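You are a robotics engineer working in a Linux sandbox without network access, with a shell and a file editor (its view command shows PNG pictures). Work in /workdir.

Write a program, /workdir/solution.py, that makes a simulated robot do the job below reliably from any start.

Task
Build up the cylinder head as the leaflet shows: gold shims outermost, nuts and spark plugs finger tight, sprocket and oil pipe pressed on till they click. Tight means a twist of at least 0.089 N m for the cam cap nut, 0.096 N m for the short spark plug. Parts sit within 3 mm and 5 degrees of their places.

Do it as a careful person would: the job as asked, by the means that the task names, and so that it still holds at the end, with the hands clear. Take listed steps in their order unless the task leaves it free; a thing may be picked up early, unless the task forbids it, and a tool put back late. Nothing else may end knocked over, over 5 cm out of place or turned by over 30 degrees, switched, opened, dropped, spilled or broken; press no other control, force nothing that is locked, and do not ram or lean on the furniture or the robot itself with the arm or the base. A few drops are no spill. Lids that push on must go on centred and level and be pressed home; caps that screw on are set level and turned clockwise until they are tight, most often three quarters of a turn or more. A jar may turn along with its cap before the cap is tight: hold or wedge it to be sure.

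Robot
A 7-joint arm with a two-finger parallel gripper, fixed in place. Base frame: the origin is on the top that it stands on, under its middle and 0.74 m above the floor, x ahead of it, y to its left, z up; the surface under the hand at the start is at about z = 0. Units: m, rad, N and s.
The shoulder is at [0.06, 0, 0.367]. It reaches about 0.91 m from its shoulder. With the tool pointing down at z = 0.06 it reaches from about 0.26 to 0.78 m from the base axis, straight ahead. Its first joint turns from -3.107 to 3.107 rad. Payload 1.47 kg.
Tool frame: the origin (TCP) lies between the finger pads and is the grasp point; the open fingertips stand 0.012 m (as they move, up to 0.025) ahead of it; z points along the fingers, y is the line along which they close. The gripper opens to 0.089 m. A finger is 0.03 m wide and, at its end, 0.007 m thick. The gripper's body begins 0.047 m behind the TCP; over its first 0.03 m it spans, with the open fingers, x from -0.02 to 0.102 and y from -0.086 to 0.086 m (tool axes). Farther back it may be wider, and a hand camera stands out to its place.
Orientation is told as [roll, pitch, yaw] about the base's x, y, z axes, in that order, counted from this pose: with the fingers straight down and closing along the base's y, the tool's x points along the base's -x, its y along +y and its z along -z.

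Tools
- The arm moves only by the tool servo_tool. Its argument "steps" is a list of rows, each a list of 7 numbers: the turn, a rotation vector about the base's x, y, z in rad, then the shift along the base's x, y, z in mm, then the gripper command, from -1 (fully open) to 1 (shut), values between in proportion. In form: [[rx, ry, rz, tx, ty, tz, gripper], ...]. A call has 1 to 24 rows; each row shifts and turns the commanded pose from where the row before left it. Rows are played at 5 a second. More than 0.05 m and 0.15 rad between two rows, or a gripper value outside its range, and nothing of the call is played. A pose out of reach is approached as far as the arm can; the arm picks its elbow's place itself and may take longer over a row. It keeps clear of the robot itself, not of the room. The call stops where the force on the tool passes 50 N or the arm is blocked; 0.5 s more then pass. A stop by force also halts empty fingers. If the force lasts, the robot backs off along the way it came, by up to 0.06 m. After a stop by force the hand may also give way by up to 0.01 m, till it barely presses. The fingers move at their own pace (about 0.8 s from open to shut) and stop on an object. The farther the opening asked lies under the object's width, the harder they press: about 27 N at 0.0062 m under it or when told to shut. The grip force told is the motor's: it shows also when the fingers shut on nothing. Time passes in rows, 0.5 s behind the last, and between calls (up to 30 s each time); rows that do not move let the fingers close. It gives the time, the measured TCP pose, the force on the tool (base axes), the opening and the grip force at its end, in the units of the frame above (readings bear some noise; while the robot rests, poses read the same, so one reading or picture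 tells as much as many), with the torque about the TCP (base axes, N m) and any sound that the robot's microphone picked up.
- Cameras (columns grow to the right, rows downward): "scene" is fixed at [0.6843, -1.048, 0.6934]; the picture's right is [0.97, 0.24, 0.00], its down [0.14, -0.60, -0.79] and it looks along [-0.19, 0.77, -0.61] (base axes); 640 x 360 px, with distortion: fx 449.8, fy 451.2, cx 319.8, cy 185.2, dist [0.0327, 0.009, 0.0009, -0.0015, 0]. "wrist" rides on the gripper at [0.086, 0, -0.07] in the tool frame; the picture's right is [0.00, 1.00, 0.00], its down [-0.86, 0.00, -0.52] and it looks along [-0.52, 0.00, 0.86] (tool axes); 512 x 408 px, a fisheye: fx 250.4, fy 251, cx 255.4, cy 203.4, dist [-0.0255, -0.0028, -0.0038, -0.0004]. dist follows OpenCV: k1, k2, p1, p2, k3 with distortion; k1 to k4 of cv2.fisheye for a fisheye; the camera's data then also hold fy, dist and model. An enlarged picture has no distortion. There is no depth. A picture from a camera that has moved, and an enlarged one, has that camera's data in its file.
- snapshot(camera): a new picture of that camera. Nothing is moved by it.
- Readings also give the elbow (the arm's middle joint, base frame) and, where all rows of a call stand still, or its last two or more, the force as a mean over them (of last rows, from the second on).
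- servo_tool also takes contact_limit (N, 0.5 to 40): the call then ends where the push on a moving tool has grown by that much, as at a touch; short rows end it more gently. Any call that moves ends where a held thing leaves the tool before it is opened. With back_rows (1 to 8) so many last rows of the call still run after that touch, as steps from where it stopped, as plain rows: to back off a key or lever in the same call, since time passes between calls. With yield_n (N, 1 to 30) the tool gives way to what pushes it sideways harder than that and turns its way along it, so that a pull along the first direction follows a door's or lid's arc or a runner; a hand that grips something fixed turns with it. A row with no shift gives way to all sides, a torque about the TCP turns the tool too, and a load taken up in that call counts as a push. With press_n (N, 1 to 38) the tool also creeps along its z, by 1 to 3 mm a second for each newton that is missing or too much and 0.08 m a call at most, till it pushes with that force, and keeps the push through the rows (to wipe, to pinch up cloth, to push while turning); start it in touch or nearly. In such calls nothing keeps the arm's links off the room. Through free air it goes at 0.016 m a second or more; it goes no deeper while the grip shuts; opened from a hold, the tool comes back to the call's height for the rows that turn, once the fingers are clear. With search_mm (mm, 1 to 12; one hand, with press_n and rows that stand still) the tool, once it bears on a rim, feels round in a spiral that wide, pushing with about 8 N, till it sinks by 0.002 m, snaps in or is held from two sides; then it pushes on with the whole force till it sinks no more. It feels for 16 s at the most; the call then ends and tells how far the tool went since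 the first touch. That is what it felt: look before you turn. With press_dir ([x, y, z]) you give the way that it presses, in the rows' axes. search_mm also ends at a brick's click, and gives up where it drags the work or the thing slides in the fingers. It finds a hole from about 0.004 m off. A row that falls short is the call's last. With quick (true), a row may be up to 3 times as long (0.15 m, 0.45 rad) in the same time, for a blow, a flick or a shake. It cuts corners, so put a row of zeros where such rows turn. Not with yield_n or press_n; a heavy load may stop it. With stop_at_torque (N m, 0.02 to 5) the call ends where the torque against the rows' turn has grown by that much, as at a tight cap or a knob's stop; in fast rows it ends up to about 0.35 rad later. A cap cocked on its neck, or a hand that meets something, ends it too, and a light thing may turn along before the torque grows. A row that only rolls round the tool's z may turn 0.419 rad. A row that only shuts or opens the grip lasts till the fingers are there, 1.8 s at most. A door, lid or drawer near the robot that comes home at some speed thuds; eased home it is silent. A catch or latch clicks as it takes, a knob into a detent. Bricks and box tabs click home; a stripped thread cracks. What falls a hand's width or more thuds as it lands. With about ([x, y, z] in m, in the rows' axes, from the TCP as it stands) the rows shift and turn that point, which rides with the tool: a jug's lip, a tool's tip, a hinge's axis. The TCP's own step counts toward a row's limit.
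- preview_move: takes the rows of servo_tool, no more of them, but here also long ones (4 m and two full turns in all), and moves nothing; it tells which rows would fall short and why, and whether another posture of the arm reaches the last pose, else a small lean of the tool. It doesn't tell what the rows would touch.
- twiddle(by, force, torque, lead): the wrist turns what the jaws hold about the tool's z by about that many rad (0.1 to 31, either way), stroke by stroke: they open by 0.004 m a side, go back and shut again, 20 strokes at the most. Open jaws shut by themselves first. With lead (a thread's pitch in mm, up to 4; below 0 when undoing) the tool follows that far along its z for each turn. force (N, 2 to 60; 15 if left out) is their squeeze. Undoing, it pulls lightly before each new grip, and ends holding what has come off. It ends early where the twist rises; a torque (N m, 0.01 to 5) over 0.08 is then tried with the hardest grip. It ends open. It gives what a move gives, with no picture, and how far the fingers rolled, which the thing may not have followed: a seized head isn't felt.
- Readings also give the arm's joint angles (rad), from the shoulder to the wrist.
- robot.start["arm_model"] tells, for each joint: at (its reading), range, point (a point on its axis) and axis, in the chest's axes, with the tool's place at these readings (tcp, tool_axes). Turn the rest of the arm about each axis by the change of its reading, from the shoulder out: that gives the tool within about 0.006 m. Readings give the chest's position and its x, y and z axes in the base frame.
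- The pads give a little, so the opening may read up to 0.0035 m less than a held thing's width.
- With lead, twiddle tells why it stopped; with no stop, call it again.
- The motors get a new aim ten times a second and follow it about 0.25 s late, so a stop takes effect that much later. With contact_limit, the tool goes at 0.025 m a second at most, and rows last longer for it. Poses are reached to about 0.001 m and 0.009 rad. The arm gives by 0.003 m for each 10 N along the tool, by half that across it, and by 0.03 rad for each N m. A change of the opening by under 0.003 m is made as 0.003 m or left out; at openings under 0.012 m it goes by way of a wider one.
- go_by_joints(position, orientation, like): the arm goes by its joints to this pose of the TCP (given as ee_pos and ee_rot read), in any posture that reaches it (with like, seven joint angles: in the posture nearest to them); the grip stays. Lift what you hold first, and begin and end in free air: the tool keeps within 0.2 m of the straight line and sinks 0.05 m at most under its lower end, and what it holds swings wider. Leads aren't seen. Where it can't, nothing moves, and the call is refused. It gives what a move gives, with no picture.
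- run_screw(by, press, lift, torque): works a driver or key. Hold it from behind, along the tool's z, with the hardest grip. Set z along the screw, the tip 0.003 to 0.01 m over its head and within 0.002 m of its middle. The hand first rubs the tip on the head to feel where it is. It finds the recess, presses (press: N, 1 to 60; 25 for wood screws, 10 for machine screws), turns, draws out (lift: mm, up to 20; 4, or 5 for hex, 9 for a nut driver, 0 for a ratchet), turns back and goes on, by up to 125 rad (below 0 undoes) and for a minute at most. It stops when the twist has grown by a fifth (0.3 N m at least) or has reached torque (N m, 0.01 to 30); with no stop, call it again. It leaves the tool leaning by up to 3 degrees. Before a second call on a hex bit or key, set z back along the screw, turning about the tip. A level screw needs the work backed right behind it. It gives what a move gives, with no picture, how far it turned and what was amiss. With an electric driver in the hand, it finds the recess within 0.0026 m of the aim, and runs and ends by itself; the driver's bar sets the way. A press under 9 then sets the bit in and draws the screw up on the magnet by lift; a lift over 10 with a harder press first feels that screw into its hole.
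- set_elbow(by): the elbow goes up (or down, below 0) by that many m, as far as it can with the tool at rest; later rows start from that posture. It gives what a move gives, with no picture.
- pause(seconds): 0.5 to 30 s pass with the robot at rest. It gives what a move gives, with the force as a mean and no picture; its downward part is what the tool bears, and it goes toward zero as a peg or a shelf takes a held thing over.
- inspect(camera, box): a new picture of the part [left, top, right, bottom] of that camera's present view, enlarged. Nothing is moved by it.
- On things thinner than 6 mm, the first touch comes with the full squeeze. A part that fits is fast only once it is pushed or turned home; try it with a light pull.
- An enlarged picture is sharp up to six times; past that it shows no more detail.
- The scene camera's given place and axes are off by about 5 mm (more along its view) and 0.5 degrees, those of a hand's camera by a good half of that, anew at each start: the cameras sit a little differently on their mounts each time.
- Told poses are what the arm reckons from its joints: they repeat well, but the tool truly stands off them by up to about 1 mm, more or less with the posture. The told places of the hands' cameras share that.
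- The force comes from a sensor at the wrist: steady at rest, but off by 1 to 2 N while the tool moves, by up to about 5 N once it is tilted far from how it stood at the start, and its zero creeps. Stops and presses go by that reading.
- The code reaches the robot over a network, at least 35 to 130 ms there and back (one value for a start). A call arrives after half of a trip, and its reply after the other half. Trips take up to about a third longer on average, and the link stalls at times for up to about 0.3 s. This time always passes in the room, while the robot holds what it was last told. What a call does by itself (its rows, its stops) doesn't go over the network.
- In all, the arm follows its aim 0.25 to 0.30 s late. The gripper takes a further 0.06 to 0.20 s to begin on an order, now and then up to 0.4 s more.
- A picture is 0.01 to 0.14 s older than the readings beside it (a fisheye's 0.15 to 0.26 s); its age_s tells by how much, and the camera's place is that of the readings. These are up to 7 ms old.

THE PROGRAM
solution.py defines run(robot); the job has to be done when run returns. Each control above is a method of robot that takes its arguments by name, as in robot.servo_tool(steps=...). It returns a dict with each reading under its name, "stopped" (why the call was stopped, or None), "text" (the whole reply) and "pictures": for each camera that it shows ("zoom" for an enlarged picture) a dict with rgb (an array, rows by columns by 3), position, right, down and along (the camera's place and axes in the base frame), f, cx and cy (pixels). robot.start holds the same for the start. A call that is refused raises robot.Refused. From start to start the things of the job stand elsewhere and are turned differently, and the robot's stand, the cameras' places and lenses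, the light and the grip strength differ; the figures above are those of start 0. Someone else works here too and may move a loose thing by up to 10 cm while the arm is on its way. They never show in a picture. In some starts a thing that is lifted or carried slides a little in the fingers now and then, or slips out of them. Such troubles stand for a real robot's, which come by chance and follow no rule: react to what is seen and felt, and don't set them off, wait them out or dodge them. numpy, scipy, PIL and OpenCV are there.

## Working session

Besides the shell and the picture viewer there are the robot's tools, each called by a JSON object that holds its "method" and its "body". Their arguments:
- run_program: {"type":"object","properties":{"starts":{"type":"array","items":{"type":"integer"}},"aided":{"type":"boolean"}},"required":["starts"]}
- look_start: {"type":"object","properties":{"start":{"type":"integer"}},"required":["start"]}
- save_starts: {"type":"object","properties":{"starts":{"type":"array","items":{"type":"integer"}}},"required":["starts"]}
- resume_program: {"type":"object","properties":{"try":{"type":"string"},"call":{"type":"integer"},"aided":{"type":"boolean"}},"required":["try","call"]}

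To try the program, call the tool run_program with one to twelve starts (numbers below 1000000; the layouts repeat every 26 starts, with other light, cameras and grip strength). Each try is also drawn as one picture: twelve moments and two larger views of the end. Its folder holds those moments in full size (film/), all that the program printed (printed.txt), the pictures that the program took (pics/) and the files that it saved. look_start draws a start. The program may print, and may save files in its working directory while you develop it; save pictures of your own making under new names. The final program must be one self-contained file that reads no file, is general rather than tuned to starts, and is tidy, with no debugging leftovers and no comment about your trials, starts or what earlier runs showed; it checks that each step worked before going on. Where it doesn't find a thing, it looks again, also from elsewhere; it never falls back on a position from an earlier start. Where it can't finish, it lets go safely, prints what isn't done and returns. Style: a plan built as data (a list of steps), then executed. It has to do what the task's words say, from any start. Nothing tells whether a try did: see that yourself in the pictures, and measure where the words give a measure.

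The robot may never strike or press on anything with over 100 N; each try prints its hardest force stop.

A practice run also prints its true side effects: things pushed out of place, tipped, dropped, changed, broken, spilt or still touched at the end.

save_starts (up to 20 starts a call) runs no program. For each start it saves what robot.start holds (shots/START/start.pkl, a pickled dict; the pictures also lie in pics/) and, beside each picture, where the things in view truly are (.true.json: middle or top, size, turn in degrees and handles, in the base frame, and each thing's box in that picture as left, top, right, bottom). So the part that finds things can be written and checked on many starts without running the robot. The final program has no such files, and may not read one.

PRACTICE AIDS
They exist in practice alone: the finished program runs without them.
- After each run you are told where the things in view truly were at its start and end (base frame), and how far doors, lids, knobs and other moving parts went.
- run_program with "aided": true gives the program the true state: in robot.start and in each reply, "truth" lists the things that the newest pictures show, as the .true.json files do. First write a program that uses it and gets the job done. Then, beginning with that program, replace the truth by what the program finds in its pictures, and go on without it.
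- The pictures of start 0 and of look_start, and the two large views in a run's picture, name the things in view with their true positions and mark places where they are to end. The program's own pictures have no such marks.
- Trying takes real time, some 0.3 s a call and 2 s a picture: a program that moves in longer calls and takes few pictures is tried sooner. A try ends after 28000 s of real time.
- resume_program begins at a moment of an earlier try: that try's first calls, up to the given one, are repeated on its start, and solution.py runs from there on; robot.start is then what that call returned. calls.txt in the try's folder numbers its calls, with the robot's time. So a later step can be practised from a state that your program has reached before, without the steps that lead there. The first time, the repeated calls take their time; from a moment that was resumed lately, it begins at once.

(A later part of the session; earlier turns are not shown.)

View /workdir/v/a.png

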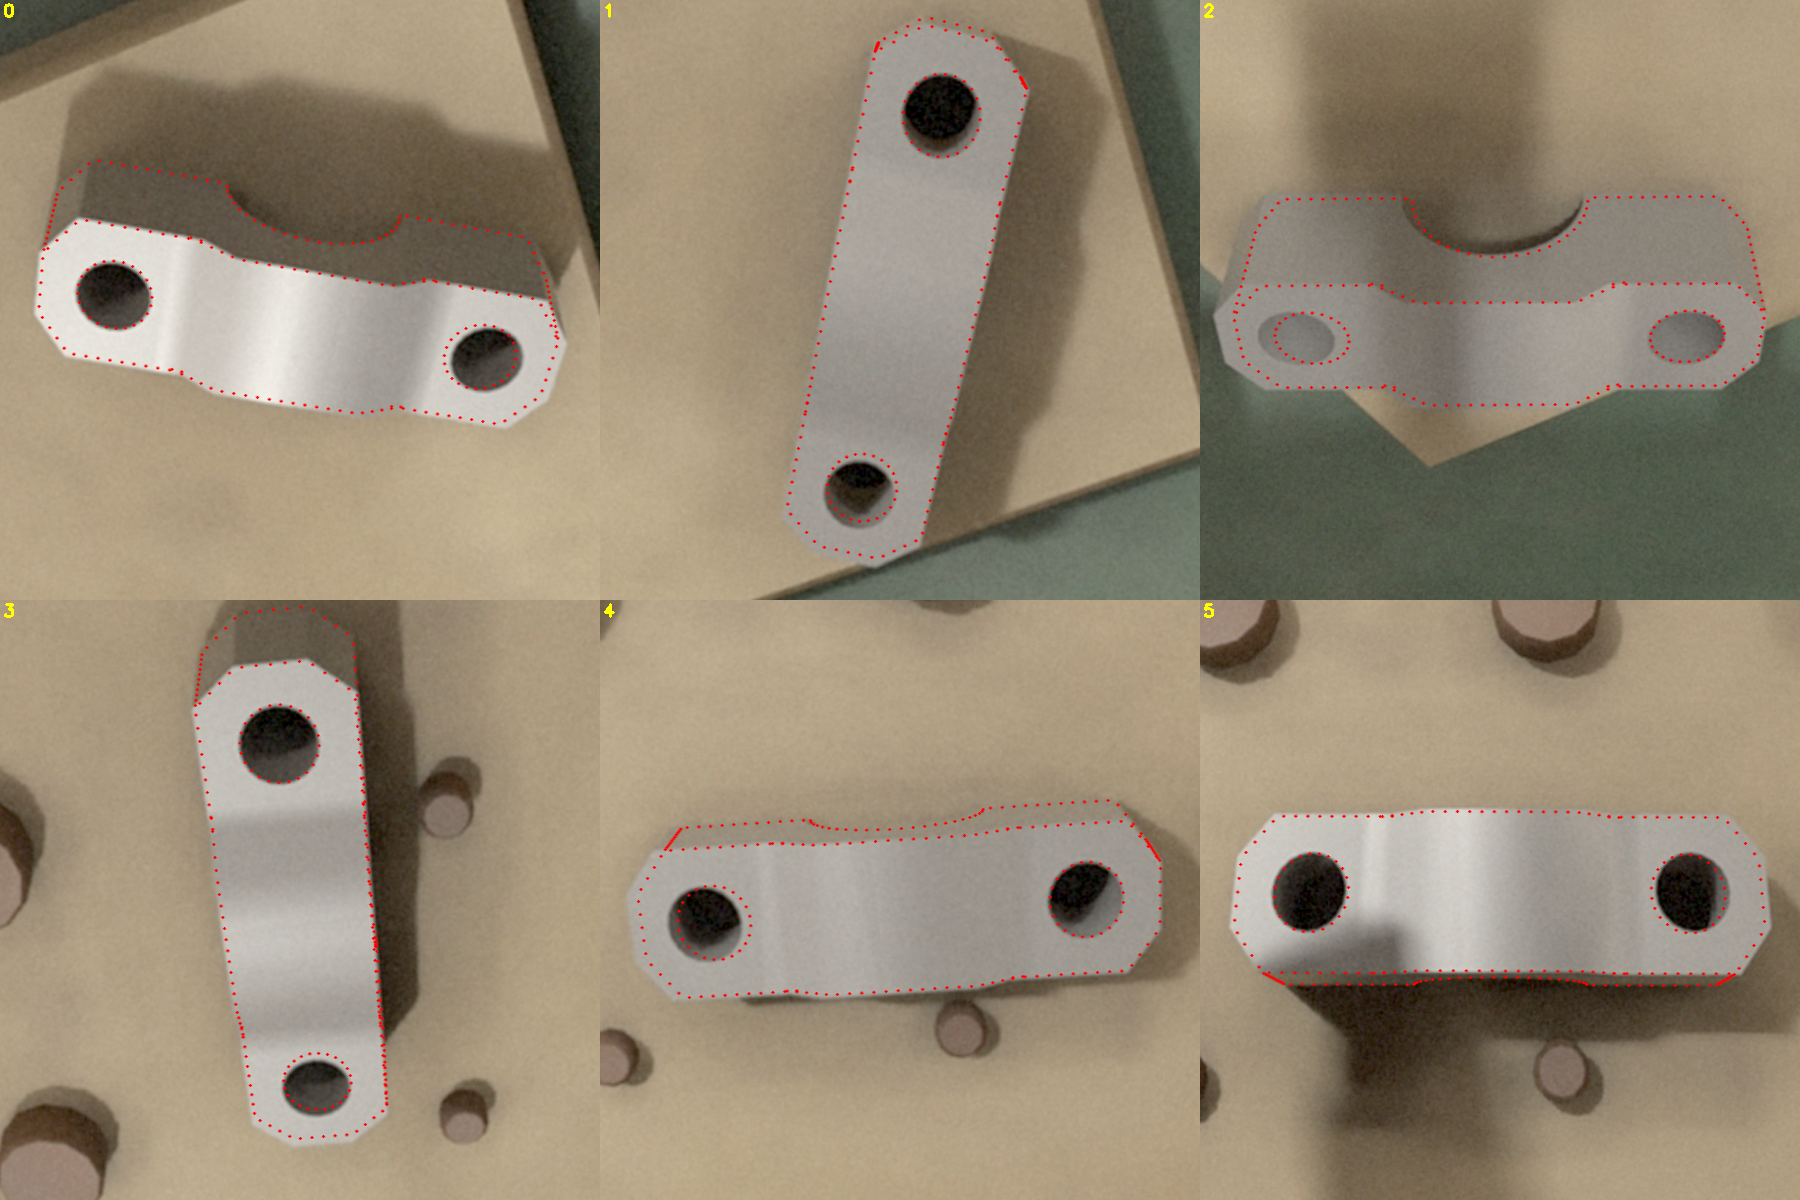

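```bash
cd /workdir; ls; wc -l src/*
```

```text
__pycache__
build.sh
dev
mont.py
pics
runs
shots
solution.py
src
start0
tab.py
v
  212 src/10_geometry.py
   63 src/20_models.py
  121 src/25_kinds.py
  237 src/30_vision.py
  224 src/40_hand.py
  110 src/45_find.py
   90 src/47_parts.py
  128 src/50_bench.py
  191 src/55_scout.py
  205 src/60_grasp.py
  220 src/70_fitter.py
 1801 total
```

```bash
cd /workdir; cat src/0* src/10_geometry* src/20_models* src/25_kinds*
```

```text
import itertools
import re
from dataclasses import dataclass, replace
from functools import cached_property, lru_cache

import cv2
import numpy as np
from scipy.optimize import least_squares
from scipy.spatial import ConvexHull, cKDTree
from scipy.spatial.transform import Rotation

# ---------------------------------------------------------------- geometry (mm, rad; poses are 4 x 4 matrices)

PI = np.pi
EX, EY, EZ = np.eye(3)


def unit(v):
    return v / np.maximum(np.linalg.norm(v, axis=-1, keepdims=True), 1e-9)


def wrap(angle):
    return (angle + PI) % (2 * PI) - PI


def pose(position=(0, 0, 0), rotation=None):
    T = np.eye(4)
    T[:3, 3] = position
    if rotation is not None:
        T[:3, :3] = rotation
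    return T


def shift(x=0.0, y=0.0, z=0.0):
    return pose((x, y, z))


def turn(rotvec):
    angle = float(np.sqrt(np.dot(rotvec, rotvec)))
    if angle < 1e-12:
        return np.eye(4)
    x, y, z = np.asarray(rotvec) / angle
    K = np.array([[0, -z, y], [z, 0, -x], [-y, x, 0]])
    return pose(rotation=np.eye(3) + np.sin(angle) * K + (1 - np.cos(angle)) * K @ K)


def rot_x(angle):
    return turn(EX * angle)


def rot_y(angle):
    return turn(EY * angle)


def rot_z(angle):
    return turn(EZ * angle)


def inv(T):
    return np.linalg.inv(T)


def apply(T, points):
    return np.asarray(points) @ T[:3, :3].T + T[:3, 3]


def turned_about(T, point, rotvec):
    return pose(point) @ turn(rotvec) @ pose(-np.asarray(point)) @ T


def rotvec_between(A, B):
    """The turn, in the outer frame, that takes pose A to pose B."""
    return Rotation.from_matrix(B[:3, :3] @ A[:3, :3].T).as_rotvec()


def align(a, b):
    """The smallest turn that takes direction a to direction b."""
    axis = np.cross(a, b)
    return unit(axis) * np.arctan2(np.linalg.norm(axis), np.dot(a, b))


def distance(A, B):
    return np.linalg.norm(A[:3, 3] - B[:3, 3])


def nearest_to(T, poses):
    """That of the poses which is turned least from T."""
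    return poses[np.argmax((poses[:, :3, :3] * T[:3, :3]).sum((1, 2)))]


def levelled(T):
    return shift(*T[:2, 3]) @ rot_z(heading_of(T[:, 0]))


def heading_of(direction):
    return np.arctan2(direction[1], direction[0])


def box(x, y, z):
    return np.array(list(itertools.product(x, y, z)), float)


def grid(x, y, z, spacing):
    a, b = np.meshgrid(np.arange(x[0], x[1], spacing), np.arange(y[0], y[1], spacing))
    return np.stack([a, b, np.full(a.shape, float(z))], -1)


def lathe(profile, sides=24):
    """The corners of a convex body of revolution about z, from its (z, radius) pairs."""
    a = np.arange(sides) * 2 * PI / sides
    return np.array([(r * np.cos(t), r * np.sin(t), z) for z, r in profile for t in a])


def rod(z0, z1, radius, sides=24):
    return lathe([(z0, radius), (z1, radius)], sides)


def prism(outline, z0, z1):
    return np.array([(x, y, z) for x, y in outline for z in (z0, z1)], float)


def ring(centre, radius, normal=EZ, span=(0, 2 * PI)):
    """A circle drawn on a face, as a chain of points and the face's normal."""
    a = np.linspace(*span, 25)
    side = unit(np.cross(normal, EZ)) if abs(normal[2]) < 0.9 else EX
    return np.asarray(centre) + radius * (np.outer(np.cos(a), side) + np.outer(np.sin(a), np.cross(side, normal))), normal


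def frame_mark(x, y, z):
    corners = [(x[0], y[0]), (x[1], y[0]), (x[1], y[1]), (x[0], y[1]), (x[0], y[0])]
    return np.array([(a, b, z) for a, b in corners], float), EZ


class Shape:
    """A union of convex solids, with lines drawn on it and none inside the `cut`; knows which of its edges a camera sees."""

    def __init__(self, solids, marks=(), spacing=1.5, cut=None):
        self.spacing = spacing
        self.hulls = [ConvexHull(points) for points in solids]
        self.planes = [np.unique(hull.equations.round(5), axis=0) for hull in self.hulls]
        self.corners = np.vstack([hull.points[hull.vertices] for hull in self.hulls])
        self.middles = np.array([hull.points.mean(0) for hull in self.hulls])
        self.radii = np.array([np.linalg.norm(hull.points - m, axis=1).max() for hull, m in zip(self.hulls, self.middles)])
        self.centre = (self.corners.min(0) + self.corners.max(0)) / 2
        self.radius = np.linalg.norm(self.corners - self.centre, axis=1).max()
        self.girth = 7 * self.radius
        self.balance = np.average(self.middles, 0, [hull.volume for hull in self.hulls])
        edges = [(a, b, normal, normal) for chain, normal in marks for a, b in zip(chain, chain[1:])]
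        drawn = len(edges)
        for hull in self.hulls:
            for i, (simplex, others) in enumerate(zip(hull.simplices, hull.neighbors)):
                for k, j in enumerate(others):
                    if j > i and hull.equations[i, :3] @ hull.equations[j, :3] < 0.9999:
                        a, b = hull.points[np.delete(simplex, k)]
                        edges.append((a, b, hull.equations[i, :3], hull.equations[j, :3]))
        rows = []
        for index, (a, b, first, second) in enumerate(edges):
            length = np.linalg.norm(b - a)
            n = max(1, round(length / spacing))
            sharp = index < drawn or first @ second < 0.6
            rows += [np.r_[a + (b - a) * (k + 0.5) / n, (b - a) / length, first, second, sharp, length / n] for k in range(n)]
        rows = np.array(rows)
        point, first, second = rows[:, :3], rows[:, 6:9], rows[:, 9:12]
        keep = np.all([self.distance(point + 0.6 * a - 0.3 * b) > 0 for a, b in ((first, second), (second, first))], axis=0)
        rows = rows[keep & (cut is None or cut.distance(point) > 0)]
        self.points, self.tangents, self.first, self.second = (rows[:, k:k + 3] for k in (0, 3, 6, 9))
        self.sharp, self.lengths = rows[:, 12] > 0, rows[:, 13]

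    def distance(self, points):
        """A lower bound of each point's distance from the shape, below 0 inside."""
        return np.min([(points @ p[:, :3].T + p[:, 3]).max(1) for p in self.planes], axis=0)

    def hides(self, points, eye, margin=-0.25):
        hidden = np.zeros(len(points), bool)
        if not len(points):
            return hidden
        middle = points.mean(0)
        aside = np.linalg.norm(np.cross(self.middles - eye, unit(middle - eye)), axis=1)
        for k in np.flatnonzero(aside < self.radii + np.linalg.norm(points - middle, axis=1).max()):
            p = self.planes[k]
            start = points @ p[:, :3].T + p[:, 3] - margin
            rate = p[:, :3] @ eye + p[:, 3] - margin - start
            t = -start / np.where(np.abs(rate) < 1e-9, 1e-9, rate)
            hidden |= np.where(rate < 0, t, 0).max(1).clip(0) < np.where(rate < 0, 1, t).min(1).clip(None, 1)
        return hidden

    def edges_seen_from(self, eye):
        sight = eye - self.points
        a, b = (sight * self.first).sum(1) > 0, (sight * self.second).sum(1) > 0
        index = np.flatnonzero((a != b) | (self.sharp & a))
        return index[~self.hides(self.points[index], eye)] if len(self.hulls) > 1 else index

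    @cached_property
    def core(self):
        """Points spread through the inside."""
        points = np.random.default_rng(0).uniform(self.corners.min(0), self.corners.max(0), (1000, 3))
        depth = -self.distance(points)
        return points[depth > 0.15 * depth.max()][:40]

    @cached_property
    def skin(self):
        """Points spread over the surface."""
        found, spacing = [], 1.5 * self.spacing
        for hull in self.hulls:
            for a, b, c in hull.points[hull.simplices]:
                n = int(max(np.linalg.norm(b - a), np.linalg.norm(c - a), np.linalg.norm(c - b)) / spacing) + 1
                i, j = np.triu_indices(n + 1)
                found.append(a + np.outer(i / n, b - a) + np.outer(1 - j / n, c - a))
        found = np.vstack(found)
        found = found[np.unique(np.round(found / spacing * 1.2), axis=0, return_index=True)[1]]
        return np.vstack([found[self.distance(found) > -0.5], self.points[self.sharp]])


# ---------------------------------------------------------------- the kit
# Head frame: x along the camshaft toward the chain end, y toward the leaflet, z up from the table.

BOARD_TOP, LOW_DECK, DECK, CAM_AXIS, STUD_TOP = 15.0, 60.0, 77.0, 103.0, 127.0
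BORES, SADDLES, STUD_Y, PORT_X, PORT_Y, PLUG_Y = (-78, -22, 22, 78), (-50, 50), 23, 22, 35, -64
ALONG_X = rot_y(PI / 2)

HEAD = Shape(
    [box((-100, 100), (-37, 48), (BOARD_TOP, DECK)), box((-100, 100), (-87, -30), (BOARD_TOP, LOW_DECK))]
    + [box((x - 9, x + 9), (s * 11.15, s * 32), (DECK - 1, CAM_AXIS)) for x in SADDLES for s in (-1, 1)]
    + [box((x - 9, x + 9), (-13, 13), (DECK - 1, CAM_AXIS - 11)) for x in SADDLES]
    + [lathe([(CAM_AXIS - 1, 3.9), (STUD_TOP - 1.2, 3.9), (STUD_TOP, 2.8)], 12) + (x, s * STUD_Y, 0)
       for x in SADDLES for s in (-1, 1)],
    [ring((x, 0, DECK), 14) for x in BORES]
    + [ring((s * PORT_X, PORT_Y, DECK), r) for s in (-1, 1) for r in (4.22, 7.27)]
    + [ring((x, PLUG_Y, LOW_DECK), r) for x in SADDLES for r in (7.09, 12.26)]
    + [frame_mark((70, 98), (-72, -56), LOW_DECK), frame_mark((-25, 25), (-74, -54), LOW_DECK)], spacing=4)

BOARD_X, BOARD_Y, TABLE_EDGE = (-340, 340), (-126, 174), -172
POSTS = (-305, -258, -211, -164)
BOARD = Shape([box(BOARD_X, BOARD_Y, (0, BOARD_TOP))], spacing=3)
MAT = Shape([box((-500, 500), (TABLE_EDGE + 5, 300), (-0.1, 0))], spacing=500)
PEGS = Shape([rod(BOARD_TOP, 22, 3.6, 8) + (x, 34, 0) for x in POSTS])
FIXTURES = Shape(
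    [rod(BOARD_TOP, 23, 7.5, 12) + (x, -26, 0) for x in POSTS]
    + [box((s * 100, s * 112), (-60, 22), (BOARD_TOP, 23)) for s in (-1, 1)]
    + [box((-70, 70), y, (BOARD_TOP, 23)) for y in ((-99, -87), (48, 60))]
    + [box((x - 16, x + 16), (-100, -69), (BOARD_TOP, 31)) for x in (210, 280)]
    + [box((x - 7, x + 7), (114, 150), (BOARD_TOP, 72)) for x in SADDLES]
    + [box((x - 12, x + 12), (87, 111), (BOARD_TOP, 28.5)) for x in (228, 272)]
    + [box((214, 236), (-8, 16), (BOARD_TOP, 27)), box((220, 230), (-19, 27), (BOARD_TOP, 27))]
    + [box((280, 300), (-22, 30), (BOARD_TOP, 31)), box((287, 293), (-28, 36), (BOARD_TOP, 31))], spacing=3)
NAME_PLATE = Shape([box((-85, 85), (-122, -104), (BOARD_TOP - 0.2, BOARD_TOP + 0.1))])

# Leaflet frame: x along its foot, y toward its back.
LEAFLET_LEAN = rot_x(np.radians(62))
LEAFLET = Shape([apply(LEAFLET_LEAN, box((-210, 210), (0, 300), (-1, 1)))], spacing=6)

TAPPET = Shape([lathe([(0, 12.1), (1.5, 13.5), (24, 13.5)])], [ring((0, 0, 24), 12.15)])
SHIM = Shape([lathe([(0, 10.4), (0.6, 11), (3.4, 11), (4, 10.4)])])
NUT = Shape([rod(0, 13, 7.5, 6)], [ring((0, 0, 13), 4.3), ring((0, 0, 0), 4.3, -EZ)], spacing=1)
CAP = Shape(
    [prism([(sx * x, sy * y) for x, y in ((32, 4), (28, 9)) for sx in (-1, 1) for sy in (-1, 1)], 0, 16),
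     np.vstack([box((-15.5, 15.5), (-9, 9), (15.4,)), box((-9.1, 9.1), (-9, 9), (19,))])],
    [ring((s * STUD_Y, 0, z), 4.55, n) for s in (-1, 1) for z, n in ((16, EZ), (0, -EZ))]
    + [ring((0, s * 9, 0), 11.2, s * EY, (0, PI)) for s in (-1, 1)]
    + [(box((s * 11.2,), (-9, 9), (0,)), -EZ) for s in (-1, 1)], cut=Shape([box((-11, 11), (-10, 10), (-1, 1))]))
PLUG = Shape([lathe([(0, 5.8), (1, 6.8), (13, 6.8)]), rod(12, 21, 10), rod(20, 31, 12, 6),
              lathe([(30, 6.1), (48, 6.1), (63.3, 5)]), rod(62.5, 72.5, 2.8, 12)])
SPACER = Shape([lathe([(-5, 13.3), (-4.3, 14), (4.3, 14), (5, 13.3)])], [ring((0, 0, s * 5), 7.6, s * EZ) for s in (-1, 1)])
SPROCKET = Shape([rod(-7, 7, 12.3), rod(-2.2, 2.2, 26)], [ring((0, 0, s * 7), 7.8, s * EZ) for s in (-1, 1)])
PIPE = Shape(
    [rod(0, 38, 3.5, 12) + (s * PORT_X, 0, 0) for s in (-1, 1)]
    + [lathe([(8, 6.4), (13.5, 6.4), (14.5, 5.4)], 16) + (s * PORT_X, 0, 0) for s in (-1, 1)]
    + [apply(shift(z=47) @ ALONG_X, points)
       for points in (rod(-14, 14, 3.5, 12), lathe([(-9, 5.4), (-8.2, 6.2), (8.2, 6.2), (9, 5.4)]))])
CAMSHAFT = Shape(
    [rod(-96, 101, 8.6), rod(100, 104, 12.8), lathe([(103, 6.9), (130, 6.9), (134, 4.5)])]
    + [rod(x - 9, x + 9, 10.9) for x in SADDLES] + [rod(s * 37, s * 40, 13.8) for s in (-1, 1)]
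    + [np.vstack([rod(x - 6, x + 6, 12.4), rod(x - 6, x + 6, 5.2) + (-8.8, s * 8.8, 0)]) for x, s in zip(BORES, (1, -1, 1, -1))],
    spacing=2.5)



@dataclass(eq=False)
class Kind:
    name: str
    shape: Shape
    count: int
    pinches: tuple          # where the pads may bear: (point between them, closing direction, width, dislike)
    spins: int = 1          # in how many rolls about its z it is gripped alike
    rests: tuple = ()       # how it may lie: (attitude with the long side along x, headings to try)
    props: tuple = ()       # the slopes at which it may be propped on something
    tint: tuple = None      # weights of log red, green and blue that come to over 1 on it
    flip: np.ndarray = None  # turns it end for end, where both ends are alike
    twin: np.ndarray = None  # turns it end for end, where the ends only look much alike
    bites: tuple = (4, 7)   # how far the fingertips pass the point between the pads

    @cached_property
    def symmetries(self):
        ends = [np.eye(4)] + [self.flip] * (self.flip is not None)
        return np.array([end @ roll for end in ends for roll in rolls(self.spins)])

    @cached_property
    def ups(self):
        """The directions in the part that point up when it lies at rest."""
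        found = [attitude[2, :3] @ S[:3, :3] for attitude, _ in self.rests for S in self.symmetries]
        return np.unique(np.round(found, 3) + 0.0, axis=0)


def headings(span, step):
    return np.radians(np.arange(0, span, step))


def rolls(count):
    return np.array([rot_z(a) for a in headings(360, 360 / count)])


def end_for_end(length):
    return shift(z=length) @ rot_x(PI)


ROUND = 24
UPRIGHT, INVERTED, ON_SIDE, ON_FLAT = np.eye(4), rot_x(PI), rot_x(PI / 2), ALONG_X @ rot_z(PI / 6)
GOLD, BLUE = (0.7, 0.7, -1.4), (-2, 0, 2)
KINDS = {kind.name: kind for kind in (
    Kind("plug", PLUG, 2, [((0, 0, 42), EY, 12, 0), ((0, 0, 49), EY, 12, 0), ((0, 0, 58), EY, 10.6, 0.4), ((0, 0, 7), EY, 13.6, 1),
                           ((0, 0, 25), EY, 23, 1), ((0, 0, 36), EZ, 74, 1.2)], ROUND,
         ((ON_FLAT, headings(360, 10)),), (-0.3, -0.15, 0.15, 0.3)),
    Kind("tappet", TAPPET, 4, [((0, 0, 20), EY, 27, 0), ((0, 0, 10), EY, 27, 0.1), ((0, 0, 12), EZ, 24, 0.5)], ROUND,
         ((UPRIGHT, [0]), (ON_FLAT, headings(180, 15))), twin=end_for_end(24)),
    Kind("nut", NUT, 4, [((0, 0, 10), EY, 13, 0), ((0, 0, 10), EX, 15, 0.6)], 6,
         ((UPRIGHT, headings(60, 20)), (ON_FLAT, headings(180, 20))), tint=GOLD, flip=end_for_end(13)),
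    Kind("cap", CAP, 2, [((0, 0, 10), EX, 64, 0), ((0, 0, 11), EY, 18, 0.2)]
         + [((22, 0, 9), s * axis, width, 0.6) for s in (-1, 1) for axis, width in ((EY, 18), (EZ, 16))], 2,
         ((UPRIGHT, headings(180, 10)), (INVERTED, headings(180, 10)), (ON_SIDE, headings(360, 10))), (-0.33, 0.33)),
    *(Kind(name, SHIM, 2, [((0, 0, 2), EY, 22, 0)], ROUND, ((UPRIGHT, [0]),), tint=tint, flip=end_for_end(4), bites=(1.4,))
      for name, tint in (("gold shim", GOLD), ("blue shim", BLUE))),
    Kind("camshaft", CAMSHAFT, 1, [((0, 0, 0), s * EY, 17.4, 0) for s in (-1, 1)]),
    Kind("spacer", SPACER, 1, [((0, 0, 0), s * EY, 28, 0) for s in (-1, 1)]),
    Kind("sprocket", SPROCKET, 1, [((0, 0, 0), s * EY, 55, 0) for s in (-1, 1)]),
    Kind("oil pipe", PIPE, 1, [((0, 0, 47), EY, 12.6, 0)], 2))}
SHIMS = KINDS["gold shim"], KINDS["blue shim"]
SHIM_POSTS = np.array([shift(x, -26.4, 23) for x in POSTS])
HOMES = [("camshaft", shift(0, 131.6, 75) @ ALONG_X), ("spacer", shift(225.2, 3.6, 35) @ ALONG_X),
         ("sprocket", shift(290.2, 3.6, 48) @ ALONG_X), ("oil pipe", shift(250, 99, 20.5))]


@dataclass(eq=False)
class Step:
    """One part and its place on the head."""
    kind: Kind
    seat: np.ndarray        # the part's pose when home, in the head frame
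    engage: float           # how far short of the seat it can first touch
    push: float             # the force at which a push toward the seat ends, N
    play: float = 2.2       # how far short of the seat it may be let go
    thread: float = 0.0     # the last mm of the way that are screwed
    clicks: bool = False
    way_out: tuple = (0, 0, 1)
    part: "Part" = None     # the part that is on the seat or on its way in
    fast: bool = False      # screwed tight or clicked

    def __str__(self):
        return f"{self.kind.name} at ({self.seat[0, 3]:.0f}, {self.seat[1, 3]:.0f})"

    @property
    def stands(self):
        """Whether the part stays in its hole when it is let go before it is fast."""
        return self.engage - self.thread > 4

    @property
    def standoff(self):
        return self.engage + 14

    def out(self, head):
        return head[:3, :3] @ self.way_out

    def pose_at(self, head, gap):
        return pose(self.out(head) * gap) @ head @ self.seat

    def correction(self, T, goal):
        """The move that takes the part from pose T to the goal; a round or threaded part keeps its roll."""
        spin = align(T[:3, 2], goal[:3, 2]) if self.thread or self.kind.spins == ROUND else rotvec_between(T, goal)
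        return pose(goal[:3, 3] - T[:3, 3]) @ turned_about(np.eye(4), T[:3, 3], spin)

    def gap_of(self, head, T):
        """How far a part at that pose is short of the seat, and how far beside the way in."""
        offset = apply(T, self.kind.shape.centre) - apply(head @ self.seat, self.kind.shape.centre)
        return offset @ self.out(head), np.linalg.norm(np.cross(offset, self.out(head)))


def build_plan():
    """The leaflet's steps, in its order."""
    return [
        *(Step(KINDS["tappet"], shift(x, 0, 63), engage=14, push=7, play=2.5) for x in BORES),
        *(Step(KINDS["gold shim" if abs(x) == max(BORES) else "blue shim"], shift(x, 0, 86), engage=1.5, push=3, play=4) for x in BORES),
        Step(KINDS["camshaft"], shift(z=CAM_AXIS) @ ALONG_X, engage=11, push=10),
        *(Step(KINDS["cap"], shift(x, 0, CAM_AXIS) @ rot_z(PI / 2), engage=24, push=8) for x in SADDLES),
        *(Step(KINDS["nut"], shift(x, s * STUD_Y, 119), engage=8, push=3, thread=7) for x in SADDLES for s in (-1, 1)),
        Step(KINDS["spacer"], shift(109, 0, CAM_AXIS) @ ALONG_X, engage=30, push=5, way_out=(1, 0, 0)),
        Step(KINDS["sprocket"], shift(122, 0, CAM_AXIS) @ ALONG_X, engage=19, push=8, play=3.5, clicks=True, way_out=(1, 0, 0)),
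        Step(KINDS["oil pipe"], shift(0, PORT_Y, 68.5), engage=8.5, push=6, play=3.5, clicks=True),
        *(Step(KINDS["plug"], shift(x, PLUG_Y, 48), engage=12, push=4, play=5, thread=5.5) for x in SADDLES)]cat: 'src/0*': No such file or directory
```

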